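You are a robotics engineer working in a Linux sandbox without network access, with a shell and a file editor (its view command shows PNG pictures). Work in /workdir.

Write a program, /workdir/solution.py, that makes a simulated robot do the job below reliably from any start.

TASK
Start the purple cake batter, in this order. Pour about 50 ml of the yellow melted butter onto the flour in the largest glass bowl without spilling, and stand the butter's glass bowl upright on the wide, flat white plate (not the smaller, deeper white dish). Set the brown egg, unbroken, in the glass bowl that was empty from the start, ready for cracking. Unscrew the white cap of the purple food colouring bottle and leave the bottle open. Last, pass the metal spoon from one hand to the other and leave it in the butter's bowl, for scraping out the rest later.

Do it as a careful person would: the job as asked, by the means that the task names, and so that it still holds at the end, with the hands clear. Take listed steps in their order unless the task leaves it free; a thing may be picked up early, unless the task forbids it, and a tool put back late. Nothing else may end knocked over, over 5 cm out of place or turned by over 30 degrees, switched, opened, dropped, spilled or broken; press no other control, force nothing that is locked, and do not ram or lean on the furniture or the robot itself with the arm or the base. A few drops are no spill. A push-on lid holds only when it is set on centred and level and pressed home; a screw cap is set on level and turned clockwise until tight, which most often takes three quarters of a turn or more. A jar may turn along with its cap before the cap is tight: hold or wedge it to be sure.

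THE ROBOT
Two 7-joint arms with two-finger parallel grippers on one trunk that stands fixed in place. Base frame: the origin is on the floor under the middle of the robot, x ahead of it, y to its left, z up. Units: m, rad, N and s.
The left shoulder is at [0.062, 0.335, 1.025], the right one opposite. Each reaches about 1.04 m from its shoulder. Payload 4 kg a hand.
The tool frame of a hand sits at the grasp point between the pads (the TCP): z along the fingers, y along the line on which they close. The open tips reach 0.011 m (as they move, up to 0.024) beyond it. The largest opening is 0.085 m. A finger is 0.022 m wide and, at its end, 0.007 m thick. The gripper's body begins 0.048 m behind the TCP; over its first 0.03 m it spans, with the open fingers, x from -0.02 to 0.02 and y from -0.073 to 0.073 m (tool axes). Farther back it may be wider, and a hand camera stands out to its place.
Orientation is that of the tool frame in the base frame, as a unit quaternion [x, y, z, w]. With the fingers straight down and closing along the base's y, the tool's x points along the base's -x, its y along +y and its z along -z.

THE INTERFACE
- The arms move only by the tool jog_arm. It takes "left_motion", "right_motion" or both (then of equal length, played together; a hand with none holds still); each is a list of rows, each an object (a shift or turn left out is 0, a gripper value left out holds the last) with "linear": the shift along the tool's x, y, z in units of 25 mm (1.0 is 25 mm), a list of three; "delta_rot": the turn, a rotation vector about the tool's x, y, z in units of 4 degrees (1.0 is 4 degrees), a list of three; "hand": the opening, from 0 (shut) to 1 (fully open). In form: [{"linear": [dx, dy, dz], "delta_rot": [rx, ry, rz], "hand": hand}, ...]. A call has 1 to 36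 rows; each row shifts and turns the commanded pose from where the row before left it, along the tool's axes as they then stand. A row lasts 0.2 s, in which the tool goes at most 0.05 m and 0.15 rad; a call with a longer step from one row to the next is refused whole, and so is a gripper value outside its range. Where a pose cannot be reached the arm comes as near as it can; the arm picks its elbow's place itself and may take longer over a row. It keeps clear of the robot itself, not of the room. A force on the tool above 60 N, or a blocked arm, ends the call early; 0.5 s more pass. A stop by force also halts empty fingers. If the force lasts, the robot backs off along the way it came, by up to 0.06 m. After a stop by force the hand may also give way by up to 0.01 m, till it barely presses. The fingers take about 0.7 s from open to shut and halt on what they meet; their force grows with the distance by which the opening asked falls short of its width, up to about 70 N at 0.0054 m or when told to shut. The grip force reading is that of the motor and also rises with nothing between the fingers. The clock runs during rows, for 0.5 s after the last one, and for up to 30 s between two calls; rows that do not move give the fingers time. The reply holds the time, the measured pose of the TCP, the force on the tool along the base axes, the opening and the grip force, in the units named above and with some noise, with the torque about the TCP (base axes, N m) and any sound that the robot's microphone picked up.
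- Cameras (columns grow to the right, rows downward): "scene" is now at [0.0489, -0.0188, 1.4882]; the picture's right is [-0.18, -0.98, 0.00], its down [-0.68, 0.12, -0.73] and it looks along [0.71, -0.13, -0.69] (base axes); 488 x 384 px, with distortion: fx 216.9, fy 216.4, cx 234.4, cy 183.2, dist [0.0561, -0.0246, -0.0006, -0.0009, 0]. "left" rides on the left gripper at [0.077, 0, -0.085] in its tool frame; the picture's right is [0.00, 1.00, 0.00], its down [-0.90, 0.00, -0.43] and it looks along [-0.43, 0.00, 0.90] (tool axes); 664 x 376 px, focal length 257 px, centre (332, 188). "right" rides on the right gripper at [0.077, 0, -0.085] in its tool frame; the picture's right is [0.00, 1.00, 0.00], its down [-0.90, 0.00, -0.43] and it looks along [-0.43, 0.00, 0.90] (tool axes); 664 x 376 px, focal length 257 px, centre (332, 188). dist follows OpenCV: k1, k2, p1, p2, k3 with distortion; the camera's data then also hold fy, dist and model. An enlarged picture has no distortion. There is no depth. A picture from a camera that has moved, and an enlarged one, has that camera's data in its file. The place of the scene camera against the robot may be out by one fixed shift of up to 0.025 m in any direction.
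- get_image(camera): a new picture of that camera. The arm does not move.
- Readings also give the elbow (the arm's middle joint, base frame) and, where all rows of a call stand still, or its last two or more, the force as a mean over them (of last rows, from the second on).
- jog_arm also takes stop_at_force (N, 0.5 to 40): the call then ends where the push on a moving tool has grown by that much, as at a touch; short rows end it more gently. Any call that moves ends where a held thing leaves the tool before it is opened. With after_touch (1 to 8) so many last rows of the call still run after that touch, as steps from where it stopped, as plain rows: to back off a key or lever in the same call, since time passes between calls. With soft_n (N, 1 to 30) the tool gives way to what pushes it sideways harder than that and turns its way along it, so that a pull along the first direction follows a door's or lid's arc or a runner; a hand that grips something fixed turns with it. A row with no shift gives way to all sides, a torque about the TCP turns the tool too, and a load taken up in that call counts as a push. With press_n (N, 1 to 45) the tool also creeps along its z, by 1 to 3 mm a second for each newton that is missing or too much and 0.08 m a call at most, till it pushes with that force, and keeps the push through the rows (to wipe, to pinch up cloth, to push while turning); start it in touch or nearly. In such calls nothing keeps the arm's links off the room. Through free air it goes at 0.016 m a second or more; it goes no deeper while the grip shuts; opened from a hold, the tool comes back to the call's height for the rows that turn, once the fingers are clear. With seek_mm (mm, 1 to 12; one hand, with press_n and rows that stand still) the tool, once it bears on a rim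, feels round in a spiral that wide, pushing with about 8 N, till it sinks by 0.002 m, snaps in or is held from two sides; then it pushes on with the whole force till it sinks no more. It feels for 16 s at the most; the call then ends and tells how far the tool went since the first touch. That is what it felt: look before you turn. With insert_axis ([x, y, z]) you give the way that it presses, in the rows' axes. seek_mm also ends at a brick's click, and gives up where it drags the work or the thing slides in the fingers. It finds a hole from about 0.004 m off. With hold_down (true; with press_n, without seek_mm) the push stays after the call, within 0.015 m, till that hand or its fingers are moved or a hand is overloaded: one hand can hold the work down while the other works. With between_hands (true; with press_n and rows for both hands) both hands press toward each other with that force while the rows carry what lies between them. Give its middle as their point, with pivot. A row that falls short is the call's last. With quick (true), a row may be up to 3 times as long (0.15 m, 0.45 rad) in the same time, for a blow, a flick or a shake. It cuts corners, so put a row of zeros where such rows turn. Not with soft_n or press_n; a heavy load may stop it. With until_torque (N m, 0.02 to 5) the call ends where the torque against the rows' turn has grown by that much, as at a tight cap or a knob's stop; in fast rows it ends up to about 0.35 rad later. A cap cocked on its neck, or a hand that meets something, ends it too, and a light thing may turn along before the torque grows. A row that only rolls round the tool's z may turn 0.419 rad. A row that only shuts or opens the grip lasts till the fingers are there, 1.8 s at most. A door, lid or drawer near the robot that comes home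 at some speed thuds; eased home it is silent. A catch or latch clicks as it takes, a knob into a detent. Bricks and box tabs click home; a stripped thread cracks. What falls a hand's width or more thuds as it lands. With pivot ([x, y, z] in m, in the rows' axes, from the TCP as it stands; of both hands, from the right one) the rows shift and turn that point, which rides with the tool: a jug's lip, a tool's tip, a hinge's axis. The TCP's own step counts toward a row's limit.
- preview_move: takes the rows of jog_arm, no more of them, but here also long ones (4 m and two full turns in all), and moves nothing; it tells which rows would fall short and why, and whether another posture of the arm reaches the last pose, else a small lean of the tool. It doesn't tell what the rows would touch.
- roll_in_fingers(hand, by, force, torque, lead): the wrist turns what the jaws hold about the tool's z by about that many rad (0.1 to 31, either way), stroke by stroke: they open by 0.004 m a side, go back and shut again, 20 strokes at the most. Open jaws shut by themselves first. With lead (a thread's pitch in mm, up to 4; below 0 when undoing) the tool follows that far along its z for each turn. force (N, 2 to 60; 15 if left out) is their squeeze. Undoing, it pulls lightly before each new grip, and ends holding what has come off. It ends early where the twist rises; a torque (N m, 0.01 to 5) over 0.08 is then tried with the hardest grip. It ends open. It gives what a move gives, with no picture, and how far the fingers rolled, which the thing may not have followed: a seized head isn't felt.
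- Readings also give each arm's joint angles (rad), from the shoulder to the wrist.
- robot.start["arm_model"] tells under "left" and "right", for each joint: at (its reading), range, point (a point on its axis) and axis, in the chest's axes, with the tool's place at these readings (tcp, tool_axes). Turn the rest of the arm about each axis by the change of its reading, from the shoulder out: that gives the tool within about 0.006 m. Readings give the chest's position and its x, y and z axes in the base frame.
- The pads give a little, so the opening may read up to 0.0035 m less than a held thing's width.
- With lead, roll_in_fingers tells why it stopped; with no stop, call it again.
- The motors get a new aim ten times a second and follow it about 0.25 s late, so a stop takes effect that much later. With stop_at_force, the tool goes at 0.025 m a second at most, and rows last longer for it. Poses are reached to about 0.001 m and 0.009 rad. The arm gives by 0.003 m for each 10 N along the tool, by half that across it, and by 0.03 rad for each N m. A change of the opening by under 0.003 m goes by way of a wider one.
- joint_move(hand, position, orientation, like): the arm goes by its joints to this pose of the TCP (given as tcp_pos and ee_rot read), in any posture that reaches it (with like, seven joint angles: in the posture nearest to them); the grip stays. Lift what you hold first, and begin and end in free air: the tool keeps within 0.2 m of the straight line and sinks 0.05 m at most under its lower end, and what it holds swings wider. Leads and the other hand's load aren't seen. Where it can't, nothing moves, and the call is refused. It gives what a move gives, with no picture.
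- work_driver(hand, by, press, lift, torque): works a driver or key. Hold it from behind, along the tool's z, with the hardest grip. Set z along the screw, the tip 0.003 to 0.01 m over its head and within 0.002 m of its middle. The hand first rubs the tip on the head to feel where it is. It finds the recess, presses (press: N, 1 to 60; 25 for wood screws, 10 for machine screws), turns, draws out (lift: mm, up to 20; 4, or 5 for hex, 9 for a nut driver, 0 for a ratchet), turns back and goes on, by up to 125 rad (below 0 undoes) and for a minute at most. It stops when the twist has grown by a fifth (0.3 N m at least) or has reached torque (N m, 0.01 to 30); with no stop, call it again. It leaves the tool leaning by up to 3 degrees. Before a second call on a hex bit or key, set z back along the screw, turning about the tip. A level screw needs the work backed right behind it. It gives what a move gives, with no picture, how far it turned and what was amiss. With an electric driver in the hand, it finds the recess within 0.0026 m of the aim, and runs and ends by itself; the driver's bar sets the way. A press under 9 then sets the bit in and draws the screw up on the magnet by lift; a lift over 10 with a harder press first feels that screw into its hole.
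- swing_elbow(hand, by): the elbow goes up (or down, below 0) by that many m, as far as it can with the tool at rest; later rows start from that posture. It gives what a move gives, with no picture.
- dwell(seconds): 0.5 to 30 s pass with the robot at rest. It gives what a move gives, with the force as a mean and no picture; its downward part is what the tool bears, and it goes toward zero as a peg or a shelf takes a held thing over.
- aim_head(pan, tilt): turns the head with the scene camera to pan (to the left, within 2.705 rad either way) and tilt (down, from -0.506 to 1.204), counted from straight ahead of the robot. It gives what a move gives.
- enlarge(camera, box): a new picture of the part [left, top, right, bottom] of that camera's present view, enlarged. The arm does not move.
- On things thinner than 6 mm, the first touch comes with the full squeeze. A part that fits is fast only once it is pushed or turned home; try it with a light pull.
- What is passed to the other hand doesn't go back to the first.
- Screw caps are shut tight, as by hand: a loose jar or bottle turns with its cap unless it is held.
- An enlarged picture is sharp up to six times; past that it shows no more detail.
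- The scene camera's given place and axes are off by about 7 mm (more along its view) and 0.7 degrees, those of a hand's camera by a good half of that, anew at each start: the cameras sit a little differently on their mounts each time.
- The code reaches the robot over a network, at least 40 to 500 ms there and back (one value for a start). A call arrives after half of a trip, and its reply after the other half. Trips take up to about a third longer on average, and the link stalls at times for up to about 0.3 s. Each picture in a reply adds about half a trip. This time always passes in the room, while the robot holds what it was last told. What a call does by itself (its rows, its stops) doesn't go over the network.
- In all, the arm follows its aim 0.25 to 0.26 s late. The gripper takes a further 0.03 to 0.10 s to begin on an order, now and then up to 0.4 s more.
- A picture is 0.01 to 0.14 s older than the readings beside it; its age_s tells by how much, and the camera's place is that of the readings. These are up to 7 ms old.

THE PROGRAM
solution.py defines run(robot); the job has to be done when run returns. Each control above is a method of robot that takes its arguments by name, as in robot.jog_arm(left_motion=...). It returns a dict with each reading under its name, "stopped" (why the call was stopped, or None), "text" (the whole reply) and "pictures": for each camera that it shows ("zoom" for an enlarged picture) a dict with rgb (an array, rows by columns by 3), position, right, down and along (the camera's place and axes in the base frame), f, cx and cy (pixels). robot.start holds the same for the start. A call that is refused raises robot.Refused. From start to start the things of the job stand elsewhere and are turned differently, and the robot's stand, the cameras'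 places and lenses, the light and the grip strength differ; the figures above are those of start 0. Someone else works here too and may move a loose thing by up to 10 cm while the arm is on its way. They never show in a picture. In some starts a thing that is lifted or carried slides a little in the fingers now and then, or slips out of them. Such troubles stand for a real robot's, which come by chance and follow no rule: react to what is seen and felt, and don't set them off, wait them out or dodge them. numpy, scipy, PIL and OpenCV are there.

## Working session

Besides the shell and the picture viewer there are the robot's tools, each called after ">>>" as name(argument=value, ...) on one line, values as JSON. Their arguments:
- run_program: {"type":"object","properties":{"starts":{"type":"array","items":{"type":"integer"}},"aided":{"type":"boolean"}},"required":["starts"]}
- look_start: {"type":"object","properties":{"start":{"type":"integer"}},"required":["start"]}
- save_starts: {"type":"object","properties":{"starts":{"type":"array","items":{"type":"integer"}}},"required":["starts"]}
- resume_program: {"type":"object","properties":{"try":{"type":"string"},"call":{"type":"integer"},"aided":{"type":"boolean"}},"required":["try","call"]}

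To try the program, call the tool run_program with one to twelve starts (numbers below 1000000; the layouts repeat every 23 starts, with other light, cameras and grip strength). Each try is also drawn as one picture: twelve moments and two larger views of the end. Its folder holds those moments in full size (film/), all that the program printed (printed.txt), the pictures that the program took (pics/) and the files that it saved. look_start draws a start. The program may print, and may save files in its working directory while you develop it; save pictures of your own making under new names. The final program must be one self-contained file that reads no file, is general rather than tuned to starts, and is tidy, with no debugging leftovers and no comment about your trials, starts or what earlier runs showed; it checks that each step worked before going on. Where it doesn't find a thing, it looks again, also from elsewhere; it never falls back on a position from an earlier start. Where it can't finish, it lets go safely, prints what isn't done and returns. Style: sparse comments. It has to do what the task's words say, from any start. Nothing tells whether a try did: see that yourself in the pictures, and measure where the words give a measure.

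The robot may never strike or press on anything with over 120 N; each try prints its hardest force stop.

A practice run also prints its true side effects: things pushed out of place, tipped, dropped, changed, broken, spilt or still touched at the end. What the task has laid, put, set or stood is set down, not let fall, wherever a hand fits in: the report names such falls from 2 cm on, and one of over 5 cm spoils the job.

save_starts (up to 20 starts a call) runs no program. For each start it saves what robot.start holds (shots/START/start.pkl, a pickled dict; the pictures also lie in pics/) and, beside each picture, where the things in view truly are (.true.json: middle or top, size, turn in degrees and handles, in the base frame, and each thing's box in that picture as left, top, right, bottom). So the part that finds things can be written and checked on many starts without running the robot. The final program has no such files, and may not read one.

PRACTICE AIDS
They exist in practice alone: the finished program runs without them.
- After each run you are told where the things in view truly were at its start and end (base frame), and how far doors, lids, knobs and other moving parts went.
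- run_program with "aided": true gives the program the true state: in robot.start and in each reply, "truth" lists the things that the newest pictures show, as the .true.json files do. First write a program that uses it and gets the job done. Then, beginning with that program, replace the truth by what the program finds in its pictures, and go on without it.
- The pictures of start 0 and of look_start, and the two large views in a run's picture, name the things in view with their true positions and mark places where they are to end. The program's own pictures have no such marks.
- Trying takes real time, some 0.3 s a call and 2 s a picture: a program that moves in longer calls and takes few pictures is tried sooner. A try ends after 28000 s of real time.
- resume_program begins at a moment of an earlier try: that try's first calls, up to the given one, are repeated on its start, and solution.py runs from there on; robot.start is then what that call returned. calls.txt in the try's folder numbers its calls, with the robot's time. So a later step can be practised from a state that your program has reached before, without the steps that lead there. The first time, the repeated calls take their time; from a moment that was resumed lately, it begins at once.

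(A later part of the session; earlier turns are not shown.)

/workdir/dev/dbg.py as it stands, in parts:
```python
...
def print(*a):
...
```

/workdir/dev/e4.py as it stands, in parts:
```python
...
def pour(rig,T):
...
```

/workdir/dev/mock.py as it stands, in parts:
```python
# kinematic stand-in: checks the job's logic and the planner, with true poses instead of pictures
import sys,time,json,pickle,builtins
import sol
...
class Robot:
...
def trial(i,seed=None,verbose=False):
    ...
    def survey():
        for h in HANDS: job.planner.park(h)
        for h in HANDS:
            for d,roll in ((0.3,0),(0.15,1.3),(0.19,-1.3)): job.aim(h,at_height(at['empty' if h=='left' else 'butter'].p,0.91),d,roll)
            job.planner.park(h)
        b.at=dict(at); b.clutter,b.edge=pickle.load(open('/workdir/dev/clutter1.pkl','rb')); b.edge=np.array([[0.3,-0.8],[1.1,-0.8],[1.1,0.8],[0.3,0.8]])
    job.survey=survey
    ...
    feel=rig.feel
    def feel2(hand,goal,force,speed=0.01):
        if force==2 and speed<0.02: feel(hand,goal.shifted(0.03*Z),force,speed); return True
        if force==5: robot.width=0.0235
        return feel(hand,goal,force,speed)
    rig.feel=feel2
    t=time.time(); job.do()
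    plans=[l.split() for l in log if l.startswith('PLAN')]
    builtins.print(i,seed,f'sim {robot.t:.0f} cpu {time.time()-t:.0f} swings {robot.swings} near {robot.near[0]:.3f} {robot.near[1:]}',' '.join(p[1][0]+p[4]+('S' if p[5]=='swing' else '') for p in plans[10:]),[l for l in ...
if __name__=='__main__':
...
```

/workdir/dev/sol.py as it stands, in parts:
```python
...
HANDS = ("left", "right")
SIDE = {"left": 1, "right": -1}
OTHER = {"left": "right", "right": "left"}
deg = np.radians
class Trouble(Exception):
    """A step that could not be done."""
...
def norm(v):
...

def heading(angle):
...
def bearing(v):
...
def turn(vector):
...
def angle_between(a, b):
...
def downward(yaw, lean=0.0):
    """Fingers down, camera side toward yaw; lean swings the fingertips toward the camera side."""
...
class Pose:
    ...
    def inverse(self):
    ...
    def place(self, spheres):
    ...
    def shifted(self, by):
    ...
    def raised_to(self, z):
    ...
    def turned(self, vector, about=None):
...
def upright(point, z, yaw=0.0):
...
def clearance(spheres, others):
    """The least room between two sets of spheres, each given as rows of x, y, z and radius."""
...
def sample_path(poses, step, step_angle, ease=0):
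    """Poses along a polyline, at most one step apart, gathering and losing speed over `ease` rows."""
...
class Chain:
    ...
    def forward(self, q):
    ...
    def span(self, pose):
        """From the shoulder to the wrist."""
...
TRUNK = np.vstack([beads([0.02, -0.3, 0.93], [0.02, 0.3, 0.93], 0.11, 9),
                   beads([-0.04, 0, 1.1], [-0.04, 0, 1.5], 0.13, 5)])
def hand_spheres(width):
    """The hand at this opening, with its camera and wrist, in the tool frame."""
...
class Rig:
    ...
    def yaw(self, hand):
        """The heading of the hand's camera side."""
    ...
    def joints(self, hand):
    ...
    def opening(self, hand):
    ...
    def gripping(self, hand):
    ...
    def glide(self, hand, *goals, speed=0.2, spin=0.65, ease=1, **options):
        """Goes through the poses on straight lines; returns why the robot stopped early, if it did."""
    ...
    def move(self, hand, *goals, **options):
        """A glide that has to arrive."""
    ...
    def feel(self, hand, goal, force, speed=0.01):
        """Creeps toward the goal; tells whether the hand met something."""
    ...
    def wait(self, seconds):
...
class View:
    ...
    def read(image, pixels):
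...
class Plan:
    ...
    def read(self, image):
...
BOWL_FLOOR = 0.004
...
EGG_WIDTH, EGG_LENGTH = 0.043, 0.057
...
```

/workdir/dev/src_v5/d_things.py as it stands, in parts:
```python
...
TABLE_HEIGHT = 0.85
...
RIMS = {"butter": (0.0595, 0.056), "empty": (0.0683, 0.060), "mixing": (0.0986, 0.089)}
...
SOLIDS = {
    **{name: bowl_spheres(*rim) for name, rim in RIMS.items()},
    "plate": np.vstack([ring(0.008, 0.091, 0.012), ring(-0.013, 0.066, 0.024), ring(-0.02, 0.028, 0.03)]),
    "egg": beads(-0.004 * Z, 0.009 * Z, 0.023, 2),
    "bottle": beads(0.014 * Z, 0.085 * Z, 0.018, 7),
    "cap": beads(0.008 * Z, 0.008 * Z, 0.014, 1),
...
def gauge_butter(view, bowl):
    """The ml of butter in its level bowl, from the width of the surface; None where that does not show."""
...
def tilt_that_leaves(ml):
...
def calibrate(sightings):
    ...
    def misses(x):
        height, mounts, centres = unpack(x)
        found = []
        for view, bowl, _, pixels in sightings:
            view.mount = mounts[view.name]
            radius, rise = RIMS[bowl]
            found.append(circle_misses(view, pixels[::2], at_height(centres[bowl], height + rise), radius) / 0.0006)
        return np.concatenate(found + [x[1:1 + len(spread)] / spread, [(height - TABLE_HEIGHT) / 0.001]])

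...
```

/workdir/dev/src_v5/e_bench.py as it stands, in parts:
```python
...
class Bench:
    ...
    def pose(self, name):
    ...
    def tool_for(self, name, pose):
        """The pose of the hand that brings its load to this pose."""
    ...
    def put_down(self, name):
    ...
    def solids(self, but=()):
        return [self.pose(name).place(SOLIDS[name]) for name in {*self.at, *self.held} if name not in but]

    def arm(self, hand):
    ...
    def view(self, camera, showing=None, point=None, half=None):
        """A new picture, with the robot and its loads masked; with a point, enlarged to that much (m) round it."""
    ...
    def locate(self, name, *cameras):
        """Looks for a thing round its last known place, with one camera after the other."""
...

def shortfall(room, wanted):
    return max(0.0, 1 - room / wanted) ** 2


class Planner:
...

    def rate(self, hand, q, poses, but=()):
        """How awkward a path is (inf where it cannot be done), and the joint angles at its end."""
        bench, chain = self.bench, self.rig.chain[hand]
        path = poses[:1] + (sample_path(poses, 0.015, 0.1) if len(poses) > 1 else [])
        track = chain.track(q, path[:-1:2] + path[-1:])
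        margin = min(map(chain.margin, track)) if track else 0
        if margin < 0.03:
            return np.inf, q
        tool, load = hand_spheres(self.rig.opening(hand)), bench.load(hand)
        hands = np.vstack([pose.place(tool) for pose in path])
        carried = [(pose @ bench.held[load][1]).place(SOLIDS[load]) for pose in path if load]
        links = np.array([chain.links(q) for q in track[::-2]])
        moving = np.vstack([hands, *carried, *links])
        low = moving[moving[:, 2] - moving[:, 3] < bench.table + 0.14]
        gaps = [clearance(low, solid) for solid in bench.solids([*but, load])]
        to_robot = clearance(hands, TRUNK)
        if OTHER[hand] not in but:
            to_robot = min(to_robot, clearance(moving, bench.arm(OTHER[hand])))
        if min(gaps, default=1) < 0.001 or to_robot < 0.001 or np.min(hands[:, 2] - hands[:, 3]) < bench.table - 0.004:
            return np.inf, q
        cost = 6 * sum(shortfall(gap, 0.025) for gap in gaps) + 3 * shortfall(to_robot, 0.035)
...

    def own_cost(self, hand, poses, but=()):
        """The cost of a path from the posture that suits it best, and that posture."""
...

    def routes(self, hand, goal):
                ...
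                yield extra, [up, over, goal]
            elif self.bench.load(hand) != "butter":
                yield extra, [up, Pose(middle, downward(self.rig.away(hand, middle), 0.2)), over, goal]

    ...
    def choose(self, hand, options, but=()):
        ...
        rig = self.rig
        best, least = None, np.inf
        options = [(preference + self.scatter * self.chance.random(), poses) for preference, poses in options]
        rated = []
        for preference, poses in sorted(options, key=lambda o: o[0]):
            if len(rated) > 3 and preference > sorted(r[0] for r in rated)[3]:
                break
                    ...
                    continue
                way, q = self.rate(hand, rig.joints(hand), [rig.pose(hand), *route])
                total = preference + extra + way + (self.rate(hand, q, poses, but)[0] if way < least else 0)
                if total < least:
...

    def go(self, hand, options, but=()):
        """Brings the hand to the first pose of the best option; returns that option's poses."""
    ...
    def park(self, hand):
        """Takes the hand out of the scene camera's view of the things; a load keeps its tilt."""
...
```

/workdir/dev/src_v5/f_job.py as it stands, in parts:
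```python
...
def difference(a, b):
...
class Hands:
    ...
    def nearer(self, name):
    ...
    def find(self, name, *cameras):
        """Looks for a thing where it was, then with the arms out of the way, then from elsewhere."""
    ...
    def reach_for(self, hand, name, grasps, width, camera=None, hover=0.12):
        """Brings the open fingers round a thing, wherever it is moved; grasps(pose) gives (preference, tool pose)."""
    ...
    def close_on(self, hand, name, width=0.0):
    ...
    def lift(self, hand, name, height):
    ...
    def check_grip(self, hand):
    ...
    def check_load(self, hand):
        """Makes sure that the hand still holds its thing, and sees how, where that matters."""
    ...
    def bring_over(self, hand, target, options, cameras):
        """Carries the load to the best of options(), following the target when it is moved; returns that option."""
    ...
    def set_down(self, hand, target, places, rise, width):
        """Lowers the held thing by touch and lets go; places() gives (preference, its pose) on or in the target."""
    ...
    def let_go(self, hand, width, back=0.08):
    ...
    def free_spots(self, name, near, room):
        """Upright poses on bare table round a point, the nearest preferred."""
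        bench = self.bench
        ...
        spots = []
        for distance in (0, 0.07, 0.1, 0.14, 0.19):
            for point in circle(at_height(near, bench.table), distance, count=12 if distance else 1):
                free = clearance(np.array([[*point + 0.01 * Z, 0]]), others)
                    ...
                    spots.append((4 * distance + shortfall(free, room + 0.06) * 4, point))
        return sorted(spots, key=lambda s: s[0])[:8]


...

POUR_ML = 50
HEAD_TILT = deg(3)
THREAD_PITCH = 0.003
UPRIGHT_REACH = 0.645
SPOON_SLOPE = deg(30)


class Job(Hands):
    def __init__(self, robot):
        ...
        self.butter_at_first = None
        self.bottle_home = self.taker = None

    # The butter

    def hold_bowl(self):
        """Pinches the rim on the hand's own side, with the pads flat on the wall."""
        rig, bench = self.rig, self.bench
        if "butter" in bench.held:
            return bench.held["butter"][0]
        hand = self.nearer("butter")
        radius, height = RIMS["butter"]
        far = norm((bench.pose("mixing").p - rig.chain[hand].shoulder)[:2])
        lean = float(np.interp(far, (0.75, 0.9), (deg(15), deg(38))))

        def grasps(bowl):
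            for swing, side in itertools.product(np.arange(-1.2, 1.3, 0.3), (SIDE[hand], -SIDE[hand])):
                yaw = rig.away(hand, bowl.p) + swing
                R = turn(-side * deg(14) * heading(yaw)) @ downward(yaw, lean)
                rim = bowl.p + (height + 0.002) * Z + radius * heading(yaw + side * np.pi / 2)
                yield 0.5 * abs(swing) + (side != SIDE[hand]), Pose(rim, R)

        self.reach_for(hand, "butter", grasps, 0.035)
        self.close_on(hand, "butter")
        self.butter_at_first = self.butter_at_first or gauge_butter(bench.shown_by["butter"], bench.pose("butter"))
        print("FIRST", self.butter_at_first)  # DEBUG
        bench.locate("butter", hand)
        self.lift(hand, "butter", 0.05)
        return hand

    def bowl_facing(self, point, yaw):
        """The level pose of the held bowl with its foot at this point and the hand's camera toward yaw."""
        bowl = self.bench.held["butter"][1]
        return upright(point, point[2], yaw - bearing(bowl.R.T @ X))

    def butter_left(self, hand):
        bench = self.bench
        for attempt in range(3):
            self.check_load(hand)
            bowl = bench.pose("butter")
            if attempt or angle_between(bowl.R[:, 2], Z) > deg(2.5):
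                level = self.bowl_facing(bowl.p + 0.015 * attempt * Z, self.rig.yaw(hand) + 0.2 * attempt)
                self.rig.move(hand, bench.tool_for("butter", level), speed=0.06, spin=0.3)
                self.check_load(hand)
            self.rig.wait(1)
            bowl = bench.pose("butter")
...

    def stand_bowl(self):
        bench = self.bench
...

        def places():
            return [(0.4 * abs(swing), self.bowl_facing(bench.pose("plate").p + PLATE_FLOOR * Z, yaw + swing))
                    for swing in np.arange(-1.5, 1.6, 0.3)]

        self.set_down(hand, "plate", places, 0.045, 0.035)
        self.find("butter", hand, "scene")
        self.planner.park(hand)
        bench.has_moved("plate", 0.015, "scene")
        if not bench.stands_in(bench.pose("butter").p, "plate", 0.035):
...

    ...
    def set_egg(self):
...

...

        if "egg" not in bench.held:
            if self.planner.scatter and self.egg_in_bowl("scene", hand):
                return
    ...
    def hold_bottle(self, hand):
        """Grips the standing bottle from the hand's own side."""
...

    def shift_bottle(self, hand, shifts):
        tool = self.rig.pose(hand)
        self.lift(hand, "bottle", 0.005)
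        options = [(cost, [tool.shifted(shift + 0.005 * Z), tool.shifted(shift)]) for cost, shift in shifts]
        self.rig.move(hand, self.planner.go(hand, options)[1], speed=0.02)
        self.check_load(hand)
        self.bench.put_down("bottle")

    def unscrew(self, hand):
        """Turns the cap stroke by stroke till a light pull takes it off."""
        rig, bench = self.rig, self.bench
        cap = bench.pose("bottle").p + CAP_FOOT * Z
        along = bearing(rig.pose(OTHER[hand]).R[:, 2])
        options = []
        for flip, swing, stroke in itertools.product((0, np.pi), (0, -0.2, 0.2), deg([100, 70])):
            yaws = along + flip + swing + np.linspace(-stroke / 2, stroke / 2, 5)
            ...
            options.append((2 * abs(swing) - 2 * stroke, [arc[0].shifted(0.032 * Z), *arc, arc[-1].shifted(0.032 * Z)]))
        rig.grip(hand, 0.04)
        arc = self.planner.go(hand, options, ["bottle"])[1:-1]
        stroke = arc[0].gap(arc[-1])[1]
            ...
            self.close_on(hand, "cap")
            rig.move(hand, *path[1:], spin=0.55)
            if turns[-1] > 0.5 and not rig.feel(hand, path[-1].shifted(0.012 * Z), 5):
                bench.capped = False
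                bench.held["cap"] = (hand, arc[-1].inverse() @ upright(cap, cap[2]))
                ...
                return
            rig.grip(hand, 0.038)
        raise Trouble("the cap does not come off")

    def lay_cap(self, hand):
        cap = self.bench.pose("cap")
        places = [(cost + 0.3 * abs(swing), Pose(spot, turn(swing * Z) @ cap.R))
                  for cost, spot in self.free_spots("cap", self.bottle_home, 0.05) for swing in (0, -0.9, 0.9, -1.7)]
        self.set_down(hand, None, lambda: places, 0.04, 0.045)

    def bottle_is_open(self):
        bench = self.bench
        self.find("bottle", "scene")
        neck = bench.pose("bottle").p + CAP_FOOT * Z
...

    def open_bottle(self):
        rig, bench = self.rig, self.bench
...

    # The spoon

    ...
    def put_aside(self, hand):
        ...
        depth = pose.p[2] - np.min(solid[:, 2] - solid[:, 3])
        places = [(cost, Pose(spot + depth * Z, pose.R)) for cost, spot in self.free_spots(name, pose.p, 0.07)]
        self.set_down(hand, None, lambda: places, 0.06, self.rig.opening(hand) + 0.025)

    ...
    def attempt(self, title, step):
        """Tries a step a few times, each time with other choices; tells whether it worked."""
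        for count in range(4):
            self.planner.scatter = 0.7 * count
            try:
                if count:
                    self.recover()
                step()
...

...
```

```bash
cd /workdir/dev; python3 - <<'E'
import re
def sub(f,a,b,n=1):
    s=open(f).read(); assert s.count(a)==n,(f,a,s.count(a)); open(f,'w').write(s.replace(a,b))
sub('src/d_things.py','(height - TABLE_HEIGHT) / 0.001]','(height - TABLE_HEIGHT) / 0.0002]')

# planner: ways out of a tight start
s=open('src/e_bench.py').read()
a=s.index('    def rate(self'); b=s.index('    def own_cost')
s=s[:a]+'''    def rate(self, hand, q, poses, but=(), allowed=0):
        """How awkward a path is (inf where it cannot be done), and the joint angles at its end."""
        path = poses[:1] + (sample_path(poses, 0.015, 0.1) if len(poses) > 1 else [])
        track = self.rig.chain[hand].track(q, path[:-1:2] + path[-1:])
        if not track:
            return np.inf, q
        cost, spare = self.room(hand, path, track, but)
        return np.inf if np.any(spare < allowed) else cost, track[-1]

    def room(self, hand, path, track, but=()):
        """The cost of a path, and what it has to spare in the joints, over the table, to the robot and the things."""
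        bench, chain = self.bench, self.rig.chain[hand]
        margin = min(map(chain.margin, track))
        tool, load = hand_spheres(self.rig.opening(hand)), bench.load(hand)
        hands = np.vstack([pose.place(tool) for pose in path])
        carried = [(pose @ bench.held[load][1]).place(SOLIDS[load]) for pose in path if load]
        links = np.array([chain.links(q) for q in track[::-2]])
        moving = np.vstack([hands, *carried, *links])
        low = moving[moving[:, 2] - moving[:, 3] < bench.table + 0.14]
        gaps = [clearance(low, solid) for solid in bench.solids([*but, load])]
        to_robot = clearance(hands, TRUNK)
        if OTHER[hand] not in but:
            to_robot = min(to_robot, clearance(moving, bench.arm(OTHER[hand])))
        cost = 6 * sum(shortfall(gap, 0.025) for gap in gaps) + 3 * shortfall(to_robot, 0.035)
        cost += 3 * shortfall(clearance(np.vstack(links[:, 3:]), TRUNK), 0.035)
        cost += min(shortfall(clearance(low, bench.clutter), 0.02), 2.5)
        cost += 5 * shortfall(margin, 0.4) + 0.7 * shortfall(min(abs(q[5]) for q in track), 0.35)
        height = np.min(hands[:, 2] - hands[:, 3]) - bench.table
        return cost, np.array([(margin - 0.02) / 10, height + 0.005, to_robot, *gaps]) - 0.001

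'''+s[b:]
s=s.replace('''def shortfall(room, wanted):
    return max(0.0, 1 - room / wanted) ** 2''','''def shortfall(room, wanted):
    return float(np.clip(1 - room / wanted, 0, 1.5)) ** 2''')
s=s.replace('''            elif self.bench.load(hand) != "butter":''','''            elif self.bench.load(hand) not in ("butter", "bottle"):''')
s=s.replace('''        best, least = None, np.inf
        options =''','''        best, least = None, np.inf
        # From a tight place any way will do that makes it no tighter.
        allowed = np.minimum(0, self.room(hand, [rig.pose(hand)], [rig.joints(hand)])[1] - 0.002)
        options =''')
s=s.replace('''[rig.pose(hand), *route])
''','''[rig.pose(hand), *route], allowed=allowed)
''')
s=s.replace('''        return [self.pose(name).place(SOLIDS[name]) for name in {*self.at, *self.held} if name not in but]''','''        return [self.pose(name).place(SOLIDS[name]) for name in (*self.at, *self.held) if name not in but]''')
open('src/e_bench.py','w').write(s)

s=open('src/f_job.py').read()
a=s.index('    def hold_bowl(self)'); b=s.index('    def stand_bowl')
s=s[:a]+'''    def hold_bowl(self):
        """Pinches the rim at its side, with the pads flat on the wall and the lean that suits the pour."""
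        rig, bench = self.rig, self.bench
        if "butter" in bench.held:
            return bench.held["butter"][0]
        hand = self.nearer("butter")
        radius, height = RIMS["butter"]

        def pinch(bowl, yaw, side, lean):
            rim = bowl.p + (height + 0.002) * Z + radius * heading(yaw + side * np.pi / 2)
            return Pose(rim, turn(-side * deg(14) * heading(yaw)) @ downward(yaw, lean))

        def pour_cost(lean):
            grip = pinch(upright(0 * Z, 0), 0, SIDE[hand], lean).inverse()
            ways = self.pour_ways(hand, grip, deg(20), deg(60))
            return min(10, *(cost + self.planner.own_cost(hand, poses, ["butter"])[0] for cost, poses in ways))

        leans = [(pour_cost(lean) + lean, lean) for lean in deg([15, 23, 31, 38])]
        print("LEANS", np.round(leans, 2)[:, 0])  # DEBUG

        def grasps(bowl):
            for swing, side, (cost, lean) in itertools.product(np.arange(-1.2, 1.3, 0.3), (1, -1), leans):
                grasp = pinch(bowl, rig.away(hand, bowl.p) + swing, side, lean)
                stretch = norm(rig.chain[hand].span(grasp.shifted(0.1 * Z))) - EASY_SPAN
                yield cost + 0.5 * abs(swing) + (side != SIDE[hand]) + 30 * max(stretch, 0), grasp

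        self.reach_for(hand, "butter", grasps, 0.035)
        self.close_on(hand, "butter")
        self.butter_at_first = self.butter_at_first or gauge_butter(bench.shown_by["butter"], bench.pose("butter"))
        print("FIRST", self.butter_at_first, np.degrees(angle_between(rig.pose(hand).R[:, 2], -Z)))  # DEBUG
        bench.locate("butter", hand)
        self.bowl_home = bench.pose("butter").p
        self.lift(hand, "butter", 0.05)
        return hand

    def bowl_facing(self, point, yaw, grip=None):
        """The level pose of the held bowl with its foot at this point and the hand's camera toward yaw."""
        grip = grip or self.bench.held["butter"][1]
        return upright(point, point[2], yaw - bearing(grip.R.T @ X))

    def butter_left(self, hand):
        """Holds the bowl level near the place that it came from, and reads the ml in it."""
        rig, bench = self.rig, self.bench

        def is_level():
            self.check_load(hand)
            return angle_between(bench.pose("butter").R[:, 2], Z) < deg(2.5)

        for attempt in range(5):
            if attempt or not is_level():
                inward = -heading(rig.away(hand, self.bowl_home))
                levels = [(abs(swing) + 8 * rise + 10 * nearer,
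                           self.bowl_facing(self.bowl_home + rise * Z + nearer * inward, rig.yaw(hand) + swing))
                          for swing in (0.2 * attempt, -0.5, 0.5) for rise in (0.07, 0.11) for nearer in (0, 0.07, 0.14)]
                self.planner.go(hand, [(cost, [bench.tool_for("butter", bowl)]) for cost, bowl in levels])
                if not is_level():
                    continue
            rig.wait(1)
            bowl = bench.pose("butter")
            ml = gauge_butter(bench.view(hand, "butter", bowl.p + 0.015 * Z, 0.06), bowl)
            print("BUTTER", ml)  # DEBUG
            if ml is not None:
                return ml
        raise Trouble("the butter's level is not to be seen")

    def pour_ways(self, hand, grip, first, last):
        """(preference, tool poses) that tilt the bowl toward the hand, with its lip over the flour."""
        radius, height = RIMS["butter"]
        mixing = self.bench.pose("mixing").p

        def tilted(yaw, short, angle):
            under_lip = max(0.012, height * np.cos(angle) - 0.028 * np.sin(angle))
            lip = mixing + (RIMS["mixing"][1] + 0.02 + under_lip) * Z - short * heading(yaw)
            level = self.bowl_facing(lip + radius * heading(yaw) - height * Z, yaw, grip)
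            return level.turned(-angle * heading(yaw + np.pi / 2), lip) @ grip.inverse()

        return [(0.4 * abs(swing + 0.2 * SIDE[hand]) + 25 * short,
                 [tilted(self.rig.away(hand, mixing) + swing, short, angle) for angle in np.linspace(first, last, 6)])
                for swing in np.arange(-0.9, 1, 0.3) for short in (0, 0.015, 0.03)]

    def tip(self, hand, tilt, safe):
        """Tilts the bowl over the flour and back; up to the safe tilt nothing runs out."""
        rig = self.rig

        def ways():
            return self.pour_ways(hand, self.bench.held["butter"][1], safe, tilt)

        planned = self.bring_over(hand, "mixing", ways, ("scene", hand))
        path = min((poses for _, poses in ways()), key=lambda poses: difference(poses[-1], planned[-1]))
        try:
            rig.move(hand, *path, speed=0.05, spin=0.17)
            rig.wait(4)
        finally:
            rig.glide(hand, *path[::-1], speed=0.08, spin=0.35)
        rig.wait(0.7)

    def pour_butter(self):
        hand = self.hold_bowl()
        left = self.butter_left(hand)
        self.butter_at_first = self.butter_at_first or left
        wanted = self.butter_at_first - POUR_ML
        tilt = tilt_that_leaves(wanted) + HEAD_TILT
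        for _ in range(4):
            if left < wanted + 6:
                break
            self.tip(hand, tilt, tilt_that_leaves(left) - deg(17))
            left = self.butter_left(hand)
            tilt += tilt_that_leaves(wanted) - tilt_that_leaves(left)
        if left > wanted + 8:
            raise Trouble("too little butter has run out")
        print(f"Poured about {self.butter_at_first - left:.0f} ml of butter.")

'''+s[b:]
s=s.replace('''UPRIGHT_REACH = 0.645
''','''UPRIGHT_REACH = 0.645
EASY_SPAN = 0.7
''')
s=s.replace('''        self.bottle_home = self.taker = None
''','''        self.bowl_home = self.bottle_home = self.turner = self.taker = None
        self.retries = 0
''')
s=s.replace('if self.planner.scatter and self.egg_in_bowl','if self.retries and self.egg_in_bowl')
s=s.replace('''        for count in range(4):
            self.planner.scatter = 0.7 * count
            try:
                if count:
''','''        for count in range(TRIES):
            self.retries, self.planner.scatter = count, 0.7 * count
            try:
                if count:
''')
s=s.replace('''POUR_ML = 50
''','''TRIES = 4
POUR_ML = 50
''')
a=s.index('    def shift_bottle'); b=s.index('    def unscrew')
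s=s[:a]+'''    def shift_bottle(self, hand, shifts):
        """Stands the gripped bottle elsewhere, by the best of these (preference, shift)."""
        rig, bench = self.rig, self.bench
        tool, foot = rig.pose(hand), bench.pose("bottle").p
        places = [(cost + 2 * abs(swing), tool.turned(swing * Z, foot).shifted(shift))
                  for cost, shift in shifts for swing in (0, -0.25, 0.25)]
        try:
            self.lift(hand, "bottle", 0.005)
            self.planner.go(hand, [(cost, [place.shifted(0.005 * Z), place]) for cost, place in places])
            self.check_grip(hand)
        finally:
            rig.feel(hand, rig.pose(hand).raised_to(tool.p[2]), 6, speed=0.02)
            bench.put_down("bottle")

'''+s[b:]
s=s.replace('''        rig.grip(hand, 0.04)
        arc =''','''        rig.grip(hand, 0.044)
        arc =''')
s=s.replace('''            rig.move(hand, *path[1:], spin=0.55)
            if turns[-1] > 0.5 and not rig.feel(hand, path[-1].shifted(0.012 * Z), 5):
''','''            if rig.glide(hand, *path[1:], spin=0.55):
                raise Trouble("the cap's turn was stopped")
            if turns[-1] > 0.5 and not rig.feel(hand, rig.pose(hand).shifted(0.012 * Z), 5):
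''')
s=s.replace('''            rig.grip(hand, 0.038)
''','''            rig.grip(hand, 0.044)
''')
a=s.index('    def lay_cap'); b=s.index('    def bottle_is_open')
s=s[:a]+'''    def lay_cap(self, hand):
        cap, home = self.bench.pose("cap"), self.bottle_home
        places = [(cost + 0.3 * abs(swing), Pose(spot, turn(swing * Z) @ cap.R))
                  for cost, spot in self.free_spots("cap", home, 0.045) if norm(spot - home) > 0.06
                  for swing in (0, -0.9, 0.9, -1.7)]
        self.set_down(hand, None, lambda: places, 0.04, 0.045)
        self.planner.park(hand)

'''+s[b:]
a=s.index('    def open_bottle'); b=s.index('    # The spoon')
s=s[:a]+'''    def take_cap_off(self):
        """One hand holds the bottle, within the other's reach from straight above."""
        rig, bench = self.rig, self.bench
        self.find("bottle", "scene")
        self.turner = self.nearer("bottle")
        self.hold_bottle(OTHER[self.turner])
        bottle = bench.pose("bottle").p
        self.bottle_home = bottle if self.bottle_home is None else self.bottle_home
        beyond = norm((bottle - rig.chain[self.turner].shoulder)[:2]) - UPRIGHT_REACH
        if beyond > 0:
            away = rig.away(self.turner, bottle)
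            self.shift_bottle(OTHER[self.turner], [(abs(a), -(beyond + 0.015) / np.cos(a) * heading(away + a))
                                                   for a in (0, -0.4, 0.4, -0.8, 0.8)])
        self.unscrew(self.turner)

    def open_bottle(self):
        rig, bench = self.rig, self.bench
        for hand in HANDS:
            if not bench.load(hand):
                self.planner.park(hand)
        if "cap" not in bench.held and (self.bottle_home is None or not self.bottle_is_open()):
            self.take_cap_off()
        if "cap" in bench.held:
            self.lay_cap(self.turner)
        holder = OTHER[self.turner]
        if 0.025 < norm(self.bottle_home - bench.pose("bottle").p) < 0.2 and self.retries < TRIES - 1:
            if not rig.gripping(holder):
                self.hold_bottle(holder)
            self.shift_bottle(holder, [(0, self.bottle_home - bench.pose("bottle").p)])
        if rig.gripping(holder):
            self.let_go(holder, 0.07)
            self.planner.park(holder)
        if not self.bottle_is_open():
            raise Trouble("the cap is still on the bottle")

'''+s[b:]
s=s.replace('''        """Upright poses on bare table round a point, the nearest preferred."""''','''        """(preference, point) on bare table round a point."""''')
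s=s.replace('for distance in (0, 0.07, 0.1, 0.14, 0.19):','for distance in (0, 0.07, 0.1, 0.14, 0.19, 0.25, 0.32):')
s=s.replace('count=12 if distance else 1):','count=int(80 * distance + 6) if distance else 1):')
s=s.replace('        return sorted(spots, key=lambda s: s[0])[:8]\n','        return spots\n')
s=s.replace('''        places = [(cost, Pose(spot + depth * Z, pose.R)) for cost, spot in self.free_spots(name, pose.p, 0.07)]
''','''        places = [(cost + abs(swing), Pose(spot + depth * Z, turn(swing * Z) @ pose.R))
                  for cost, spot in self.free_spots(name, pose.p, 0.07) for swing in (0, -0.7, 0.7)]
''')
open('src/f_job.py','w').write(s)
E
python3 build.py e0.py; python3 - <<'E'
import sys; sys.path.insert(0,'/workdir/dev')
from mock import *
r=Robot(0); c=r.chain['right']
print(norm(c.points[3]-c.points[1]),norm(c.points[5]-c.points[3]),norm(c.tool.p-c.points[5]))
for q4 in (0.18,0.3,0.55,0.8,1.0):
    q=np.array([0,0.5,0,q4,0,1,0]); print(q4,norm(c.span(c.forward(q)[0])))
E
sed -i "s/plans\[10:\]),\[l for l in log/plans[10:]),[l for l in log if l.startswith(('LEANS','FIRST'))] if os.environ.get('LEANS') else '',[l for l in log/; s/^import sys,time/import os,sys,time/" mock.py
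time (for i in $(seq 0 22); do echo $i; done | LEANS=1 OMP_NUM_THREADS=1 xargs -P 2 -L 1 python3 mock.py)
```

```text
built 1920 lines
0.42077097117035295 0.31442018640238795 0.30950025848132395
0.18 0.7294481302462547
0.3 0.7240606787226603
0.55 0.704679553139989
0.8 0.674561906431256
1.0 0.6430718946640738
0 None sim 252 cpu 5 swings 2 near 0.133 ('left', 201) r0.85 r0.51 r0.72 r0.0 r0.05 l0.0 l0.06 l0.15 r0.56 l-1.4 l4.32 l0.05 r0.05 l0.0 l0.69 r0.0 l0.0 r0.19 r0.16 ['LEANS [0.89 0.73 0.95 1.47]', 'FIRST 80 26.72669771338221'] []
1 None sim 255 cpu 7 swings 2 near 0.084 ('right', 137) r0.82 r0.65 r0.71 r0.0 r0.05 l0.0 l0.06 l0.15 r1.7 r0.0 l-1.35 l4.76 l0.5 r0.05 l0.0 l0.69 r0.03 l0.0 r2.41 r1.11 ['LEANS [0.89 0.82 0.98 1.49]', 'FIRST 80 26.726697713382197'] []
2 None sim 255 cpu 6 swings 2 near 0.094 ('right', 71) r0.87 r0.6 r0.68 r0.0 r0.05 l0.0 l0.06 l0.37 l0.28 r-3.1 r4.34 r0.5 l0.05 l0.0 l1.04 r0.0 l0.0 r0.19 r0.06 ['LEANS [0.8  0.91 0.98 1.68]', 'FIRST 80 20.407935814790708'] []
3 None sim 253 cpu 5 swings 1 near 0.155 ('right', 141) r0.82 r0.55 r0.65 r0.0 r0.05 l0.2 l0.3 l0.37 r1.21 l-1.52 l4.32 l0.19 r0.05 l0.0 l0.69 r0.0 l0.0 r0.19 r0.05 ['LEANS [0.9  0.82 0.98 1.49]', 'FIRST 80 26.726697713382183'] []
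4 None sim 255 cpu 6 swings 3 near 0.032 ('left', 138) r0.3 r0.12 r0.93 r0.14 r0.17 l0.0 l0.06 l0.07 l4.1S r-2.61 r4.76 r0.5 l2.5S l0.63 l0.69 r0.0 l0.0 r0.19 r0.06 ['LEANS [0.3  0.44 0.58 1.44]', 'FIRST 80 20.407935814790708'] []
5 None sim 254 cpu 5 swings 2 near 0.037 ('left', 218) r0.84 r0.65 r0.7 r0.27 r0.05 l0.0 l0.06 l0.05 l0.96 r-3.05 r4.32 r0.5 l0.05 l0.0 l1.04 r0.0 l0.0 r0.19 r0.5 ['LEANS [0.88 0.84 0.98 1.65]', 'FIRST 80 26.726697713382183'] []
6 None sim 249 cpu 5 swings 2 near 0.141 ('left', 20) r0.43 r0.42 r0.64 r0.0 r0.07 l0.0 l0.06 l0.05 l0.75 r-1.69 r4.32 r0.5 l0.05 l1.42 l1.09 r0.0 l0.0 r0.19 r0.16 ['LEANS [0.43 0.44 0.58 1.45]', 'FIRST 80 20.407935814790708'] []
7 None sim 249 cpu 5 swings 1 near 0.077 ('right', 132) r0.94 r0.59 r0.67 r0.0 r0.05 l0.0 l0.06 l0.13 r2.18 l-1.3 l4.76 l0.5 r0.05 l0.0 l0.69 r0.0 l0.0 r1.11 r0.63 ['LEANS [0.79 0.95 0.98 1.69]', 'FIRST 80 20.407935814790708'] []
8 None sim 245 cpu 4 swings 1 near 0.145 ('right', 241) r0.58 r0.21 r0.66 r0.0 r0.05 l0.0 l0.06 l0.05 l1.49 r-2.42 r4.76 r0.5 l0.05 l0.0 l0.79 r0.0 l0.0 r0.19 r0.11 ['LEANS [0.9  0.79 0.58 1.45]', 'FIRST 80 33.72563752712439'] []
9 None sim 263 cpu 9 swings 1 near 0.085 ('right', 136) r0.73 r0.48 r0.69 r0.0 r0.05 l0.16 l0.15 l0.21 r2.87 r0.49 l-1.38 l5.2 l0.11 r0.55 r0.05 l0.0 l1.04 r0.25 l0.0 r1.03 r1.2 ['LEANS [1.   0.73 0.77 1.44]', 'FIRST 80 26.726697713382197'] []
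10 None sim 249 cpu 6 swings 2 near 0.093 ('left', 210) r0.59 r0.29 r1.16 r0.0 r0.05 l0.0 l0.06 l0.22 l0.96 r-3.04 r4.32 r0.5 l0.05 l0.63 l0.69 r0.0 l0.0 r0.32 r0.05 ['LEANS [0.9  0.78 0.59 1.41]', 'FIRST 80 33.72563752712439'] []
11 None sim 248 cpu 5 swings 1 near 0.150 ('left', 96) r0.75 r0.59 r0.71 r0.0 r0.05 l0.0 l0.06 l0.13 l0.51 r-2.92 r4.32 r0.5 l0.05 l0.0 l1.04 r0.0 l0.0 r0.19 r0.05 ['LEANS [0.89 0.75 0.98 1.46]', 'FIRST 80 26.726697713382197'] []
12 None sim 250 cpu 5 swings 2 near 0.174 ('left', 20) r0.54 r0.57 r1.13 r0.0 r0.05 l0.0 l0.06 l0.21 l2.9 r-2.58 r4.76 r0.28 l0.42 l0.63 l0.69 r0.0 l0.0 r0.19 r0.12 ['LEANS [0.54 0.82 0.58 1.44]', 'FIRST 80 20.40793581479073'] []
13 None sim 248 cpu 4 swings 2 near 0.169 ('left', 101) r0.87 r0.67 r0.65 r0.0 r0.05 l0.0 l0.06 l0.12 r0.56 l-1.36 l4.32 l0.5 r0.05 l0.63 l0.69 r0.0 l0.0 r0.19 r0.11 ['LEANS [0.86 0.87 0.98 1.53]', 'FIRST 80 26.726697713382183'] []
14 None sim 252 cpu 5 swings 2 near 0.101 ('right', 70) r0.82 r0.62 r0.71 r0.0 r0.05 l0.0 l0.06 l0.13 l0.4 r-3.1 r4.32 r0.33 l0.15 l0.77 l1.1 r0.0 l0.0 r0.19 r0.5 ['LEANS [0.82 0.89 0.98 1.54]', 'FIRST 80 20.407935814790694'] []
15 None sim 257 cpu 4 swings 2 near 0.076 ('right', 72) r0.95 r0.71 r0.67 r0.0 r0.05 l0.0 l0.06 l0.11 r0.59 l-1.4 l4.32 l0.25 r0.05 l0.0 l1.04 r0.0 l0.0 r0.19 r0.5 ['LEANS [1.32 0.95 1.01 1.77]', 'FIRST 80 26.726697713382183'] []
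16 None sim 250 cpu 5 swings 2 near 0.090 ('right', 71) r0.94 r0.64 r0.73 r0.0 r0.05 l0.0 l0.06 l0.5 l0.29 r-2.89 r4.32 r0.5 l0.05 l0.0 l0.69 r0.0 l0.0 r0.19 r0.05 ['LEANS [0.79 1.04 1.   1.72]', 'FIRST 80 20.407935814790694'] []
17 None sim 253 cpu 5 swings 1 near 0.170 ('right', 94) r0.91 r0.55 r0.73 r0.06 r0.05 l0.0 l0.06 l0.15 l0.36 l0.52 r-3.1 r4.87 r0.72 l0.53 l0.05 l0.63 l0.69 r0.0 l0.0 r0.24 r0.05 ['LEANS [3.6  1.15 0.91 1.89]', 'FIRST 80 33.725637527124405'] []
18 None sim 247 cpu 5 swings 1 near 0.154 ('left', 189) r0.75 r0.44 r0.67 r0.0 r0.05 l0.0 l0.06 l0.16 l0.61 r-3.02 r4.34 r0.5 l0.05 l0.0 l0.69 r0.0 l0.0 r0.34 r0.17 ['LEANS [0.92 0.75 0.92 1.46]', 'FIRST 80 26.726697713382197'] []
19 None sim 263 cpu 6 swings 3 near 0.128 ('left', 134) r0.58 r0.44 r2.3 r0.22 r0.05 l0.0 l0.06 l0.06 l0.84 l0.0 r-3.1 r4.67 r0.5 l2.5S l0.0 l1.04 r0.0 l0.0 r0.19 r0.06 ['LEANS [0.3  0.44 0.58 1.44]', 'FIRST 80 33.725637527124405'] []
20 None sim 246 cpu 5 swings 1 near 0.161 ('left', 192) r0.44 r0.2 r1.13 r0.0 r0.05 l0.0 l0.06 l0.22 r1.92 l-2.43 l5.24 l0.5 r0.09 l0.0 l0.69 r0.0 l0.0 r0.19 r0.05 ['LEANS [0.45 0.44 0.58 1.41]', 'FIRST 80 26.726697713382197'] []
21 None sim 255 cpu 5 swings 2 near 0.127 ('left', 199) r0.58 r0.14 r0.64 r0.0 r0.24 l0.64 l0.22 l0.05 l0.56 r-2.84 r4.32 r0.5 l0.05 l0.0 l1.04 r0.0 l0.0 r0.32 r0.05 ['LEANS [0.72 0.8  0.58 1.44]', 'FIRST 80 33.72563752712439'] []
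22 None sim 254 cpu 5 swings 1 near 0.146 ('left', 99) r0.74 r0.36 r1.16 r0.0 r0.05 l0.25 l0.07 l0.3 l0.71 r-2.96 r4.32 r0.05 l0.05 l0.0 l1.04 r0.0 l0.0 r0.32 r0.06 ['LEANS [0.44 0.44 0.58 1.44]', 'FIRST 80 20.407935814790694'] []
real	1m6.249s
user	2m9.386s
sys	0m1.231s
```

```bash
cd /workdir/dev; time (for i in $(seq 0 22); do echo $i:1 $i:2 $i:3 $i:4; done | OMP_NUM_THREADS=1 xargs -P 2 -L 1 python3 mock.py > mk1.txt); grep -v '\[\]$' mk1.txt | cut -c1-700; awk '{print $6}' mk1.txt | sort -n | tail -5;  awk '{print $10}' mk1.txt | sort -n | head -5
```

```text
1 3 sim 135 cpu 2 swings 2 near 0.181 ('right', 71) r0.72 r0.59 r0.68 r0.0 r0.05 l0.0 linf linf linf linf l0.2 l1.36  ['Trying to set the egg in the empty bowl: the left hand finds no way', 'Trying to set the egg in the empty bowl: the left hand finds no way', 'Trying to set the egg in the empty bowl: the left hand finds no way', 'Trying to set the egg in the empty bowl: the left hand finds no way', "Not done: set the egg in the empty bowl; open the bottle; pass the spoon; leave the spoon in the butter's bowl"]
19 2 sim 151 cpu 4 swings 2 near 0.163 ('left', 20) r0.44 r0.41 r2.59 r0.36 r0.05 l0.0 l0.06 l0.05 linf linf linf linf  ['Trying to open the bottle: the left hand finds no way', 'Trying to open the bottle: the left hand finds no way', 'Trying to open the bottle: the left hand finds no way', 'Trying to open the bottle: the left hand finds no way', "Not done: open the bottle; pass the spoon; leave the spoon in the butter's bowl"]
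19 4 sim 152 cpu 4 swings 2 near 0.166 ('left', 20) r0.58 r0.42 r2.65 r0.43 r0.05 l0.03 l0.06 l0.05 linf linf linf linf  ['Trying to open the bottle: the left hand finds no way', 'Trying to open the bottle: the left hand finds no way', 'Trying to open the bottle: the left hand finds no way', 'Trying to open the bottle: the left hand finds no way', "Not done: open the bottle; pass the spoon; leave the spoon in the butter's bowl"]
7
7
8
8
8
0.025
0.026
0.027
0.030
0.036
real	4m39.559s
user	8m52.600s
sys	0m1.495s
```

```bash
cd /workdir/dev; python3 - <<'E'
s=open('src/f_job.py').read()
a=s.index('        def places():\n            egg = '); b=s.index('        if "egg" not in bench.held:')
s=s[:a]+'''        def places():
            bowl = bench.pose("empty").p
            for swing, lean in itertools.product(np.arange(-2.0, 2.1, 0.4), (0, 0.3)):
                R = turn(-lean * heading(rig.away(hand, bowl) + np.pi / 2)) @ turn(swing * Z) @ bench.pose("egg").R
                rise = EGG_WIDTH / 2 + abs(R[2, 2]) * (EGG_LENGTH - EGG_WIDTH - 0.004) / 2
                yield 0.3 * abs(swing) + 8 * lean, Pose(bowl + (BOWL_FLOOR + rise) * Z, R)

'''+s[b:]
open('src/f_job.py','w').write(s)
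E
python3 build.py e0.py; python3 mock.py 1:3 18 17 15; awk 'length>120' src/*.py | grep -v DEBUG
```

```text
built 1921 lines
1 3 sim 260 cpu 7 swings 4 near 0.057 ('right', 142) r0.72 r0.59 r0.68 r0.0 r0.05 l0.0 l2.47 l0.05 r3.42S l-2.28 l4.32 l0.5 r2.5S l0.0 l0.69 r0.0 l0.0 r0.19 r0.5  []
18 None sim 247 cpu 6 swings 1 near 0.154 ('left', 189) r0.75 r0.44 r0.67 r0.0 r0.05 l0.0 l0.06 l0.16 l0.61 r-3.02 r4.34 r0.5 l0.05 l0.0 l0.69 r0.0 l0.0 r0.34 r0.17  []
17 None sim 253 cpu 6 swings 1 near 0.170 ('right', 94) r0.91 r0.55 r0.73 r0.06 r0.05 l0.0 l0.06 l0.15 l0.36 l0.52 r-3.1 r4.87 r0.72 l0.53 l0.05 l0.63 l0.69 r0.0 l0.0 r0.24 r0.05  []
15 None sim 257 cpu 5 swings 2 near 0.076 ('right', 72) r0.95 r0.71 r0.67 r0.0 r0.05 l0.0 l0.06 l0.11 r0.59 l-1.4 l4.32 l0.25 r0.05 l0.0 l1.04 r0.0 l0.0 r0.19 r0.5  []
            for point in circle(at_height(near, bench.table), distance, count=int(80 * distance + 6) if distance else 1):
                          for swing in (0.2 * attempt, -0.5, 0.5) for rise in (0.07, 0.11) for nearer in (0, 0.07, 0.14)]
```

```bash
cd /workdir/dev; python3 - <<'E'
def sub(f,a,b,n=1):
    s=open(f).read(); assert s.count(a)==n,(f,a,s.count(a)); open(f,'w').write(s.replace(a,b))
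sub('src/f_job.py','count=int(80 * distance + 6) if distance else 1):','count=int(120 * distance) + 1):')
sub('src/f_job.py','''                          for swing in (0.2 * attempt, -0.5, 0.5) for rise in (0.07, 0.11) for nearer in (0, 0.07, 0.14)]
''','''                          for swing in (0.2 * attempt, -0.5, 0.5) for rise in (0.07, 0.11)
                          for nearer in (0, 0.07, 0.14)]
''')
E
python3 build.py e0.py; python3 mock.py 17 19
```

```text
built 1922 lines
17 None sim 252 cpu 5 swings 1 near 0.170 ('right', 94) r0.91 r0.55 r0.73 r0.06 r0.05 l0.0 l0.06 l0.15 l0.36 l0.52 r-3.1 r4.81 r0.73 l0.53 l0.05 l0.63 l0.69 r0.0 l0.0 r0.24 r0.05  []
19 None sim 263 cpu 6 swings 3 near 0.128 ('left', 134) r0.58 r0.44 r2.3 r0.22 r0.05 l0.0 l0.06 l0.06 l0.84 l0.0 r-3.1 r4.64 r0.5 l2.5S l0.0 l1.04 r0.0 l0.0 r0.19 r0.06  []
```

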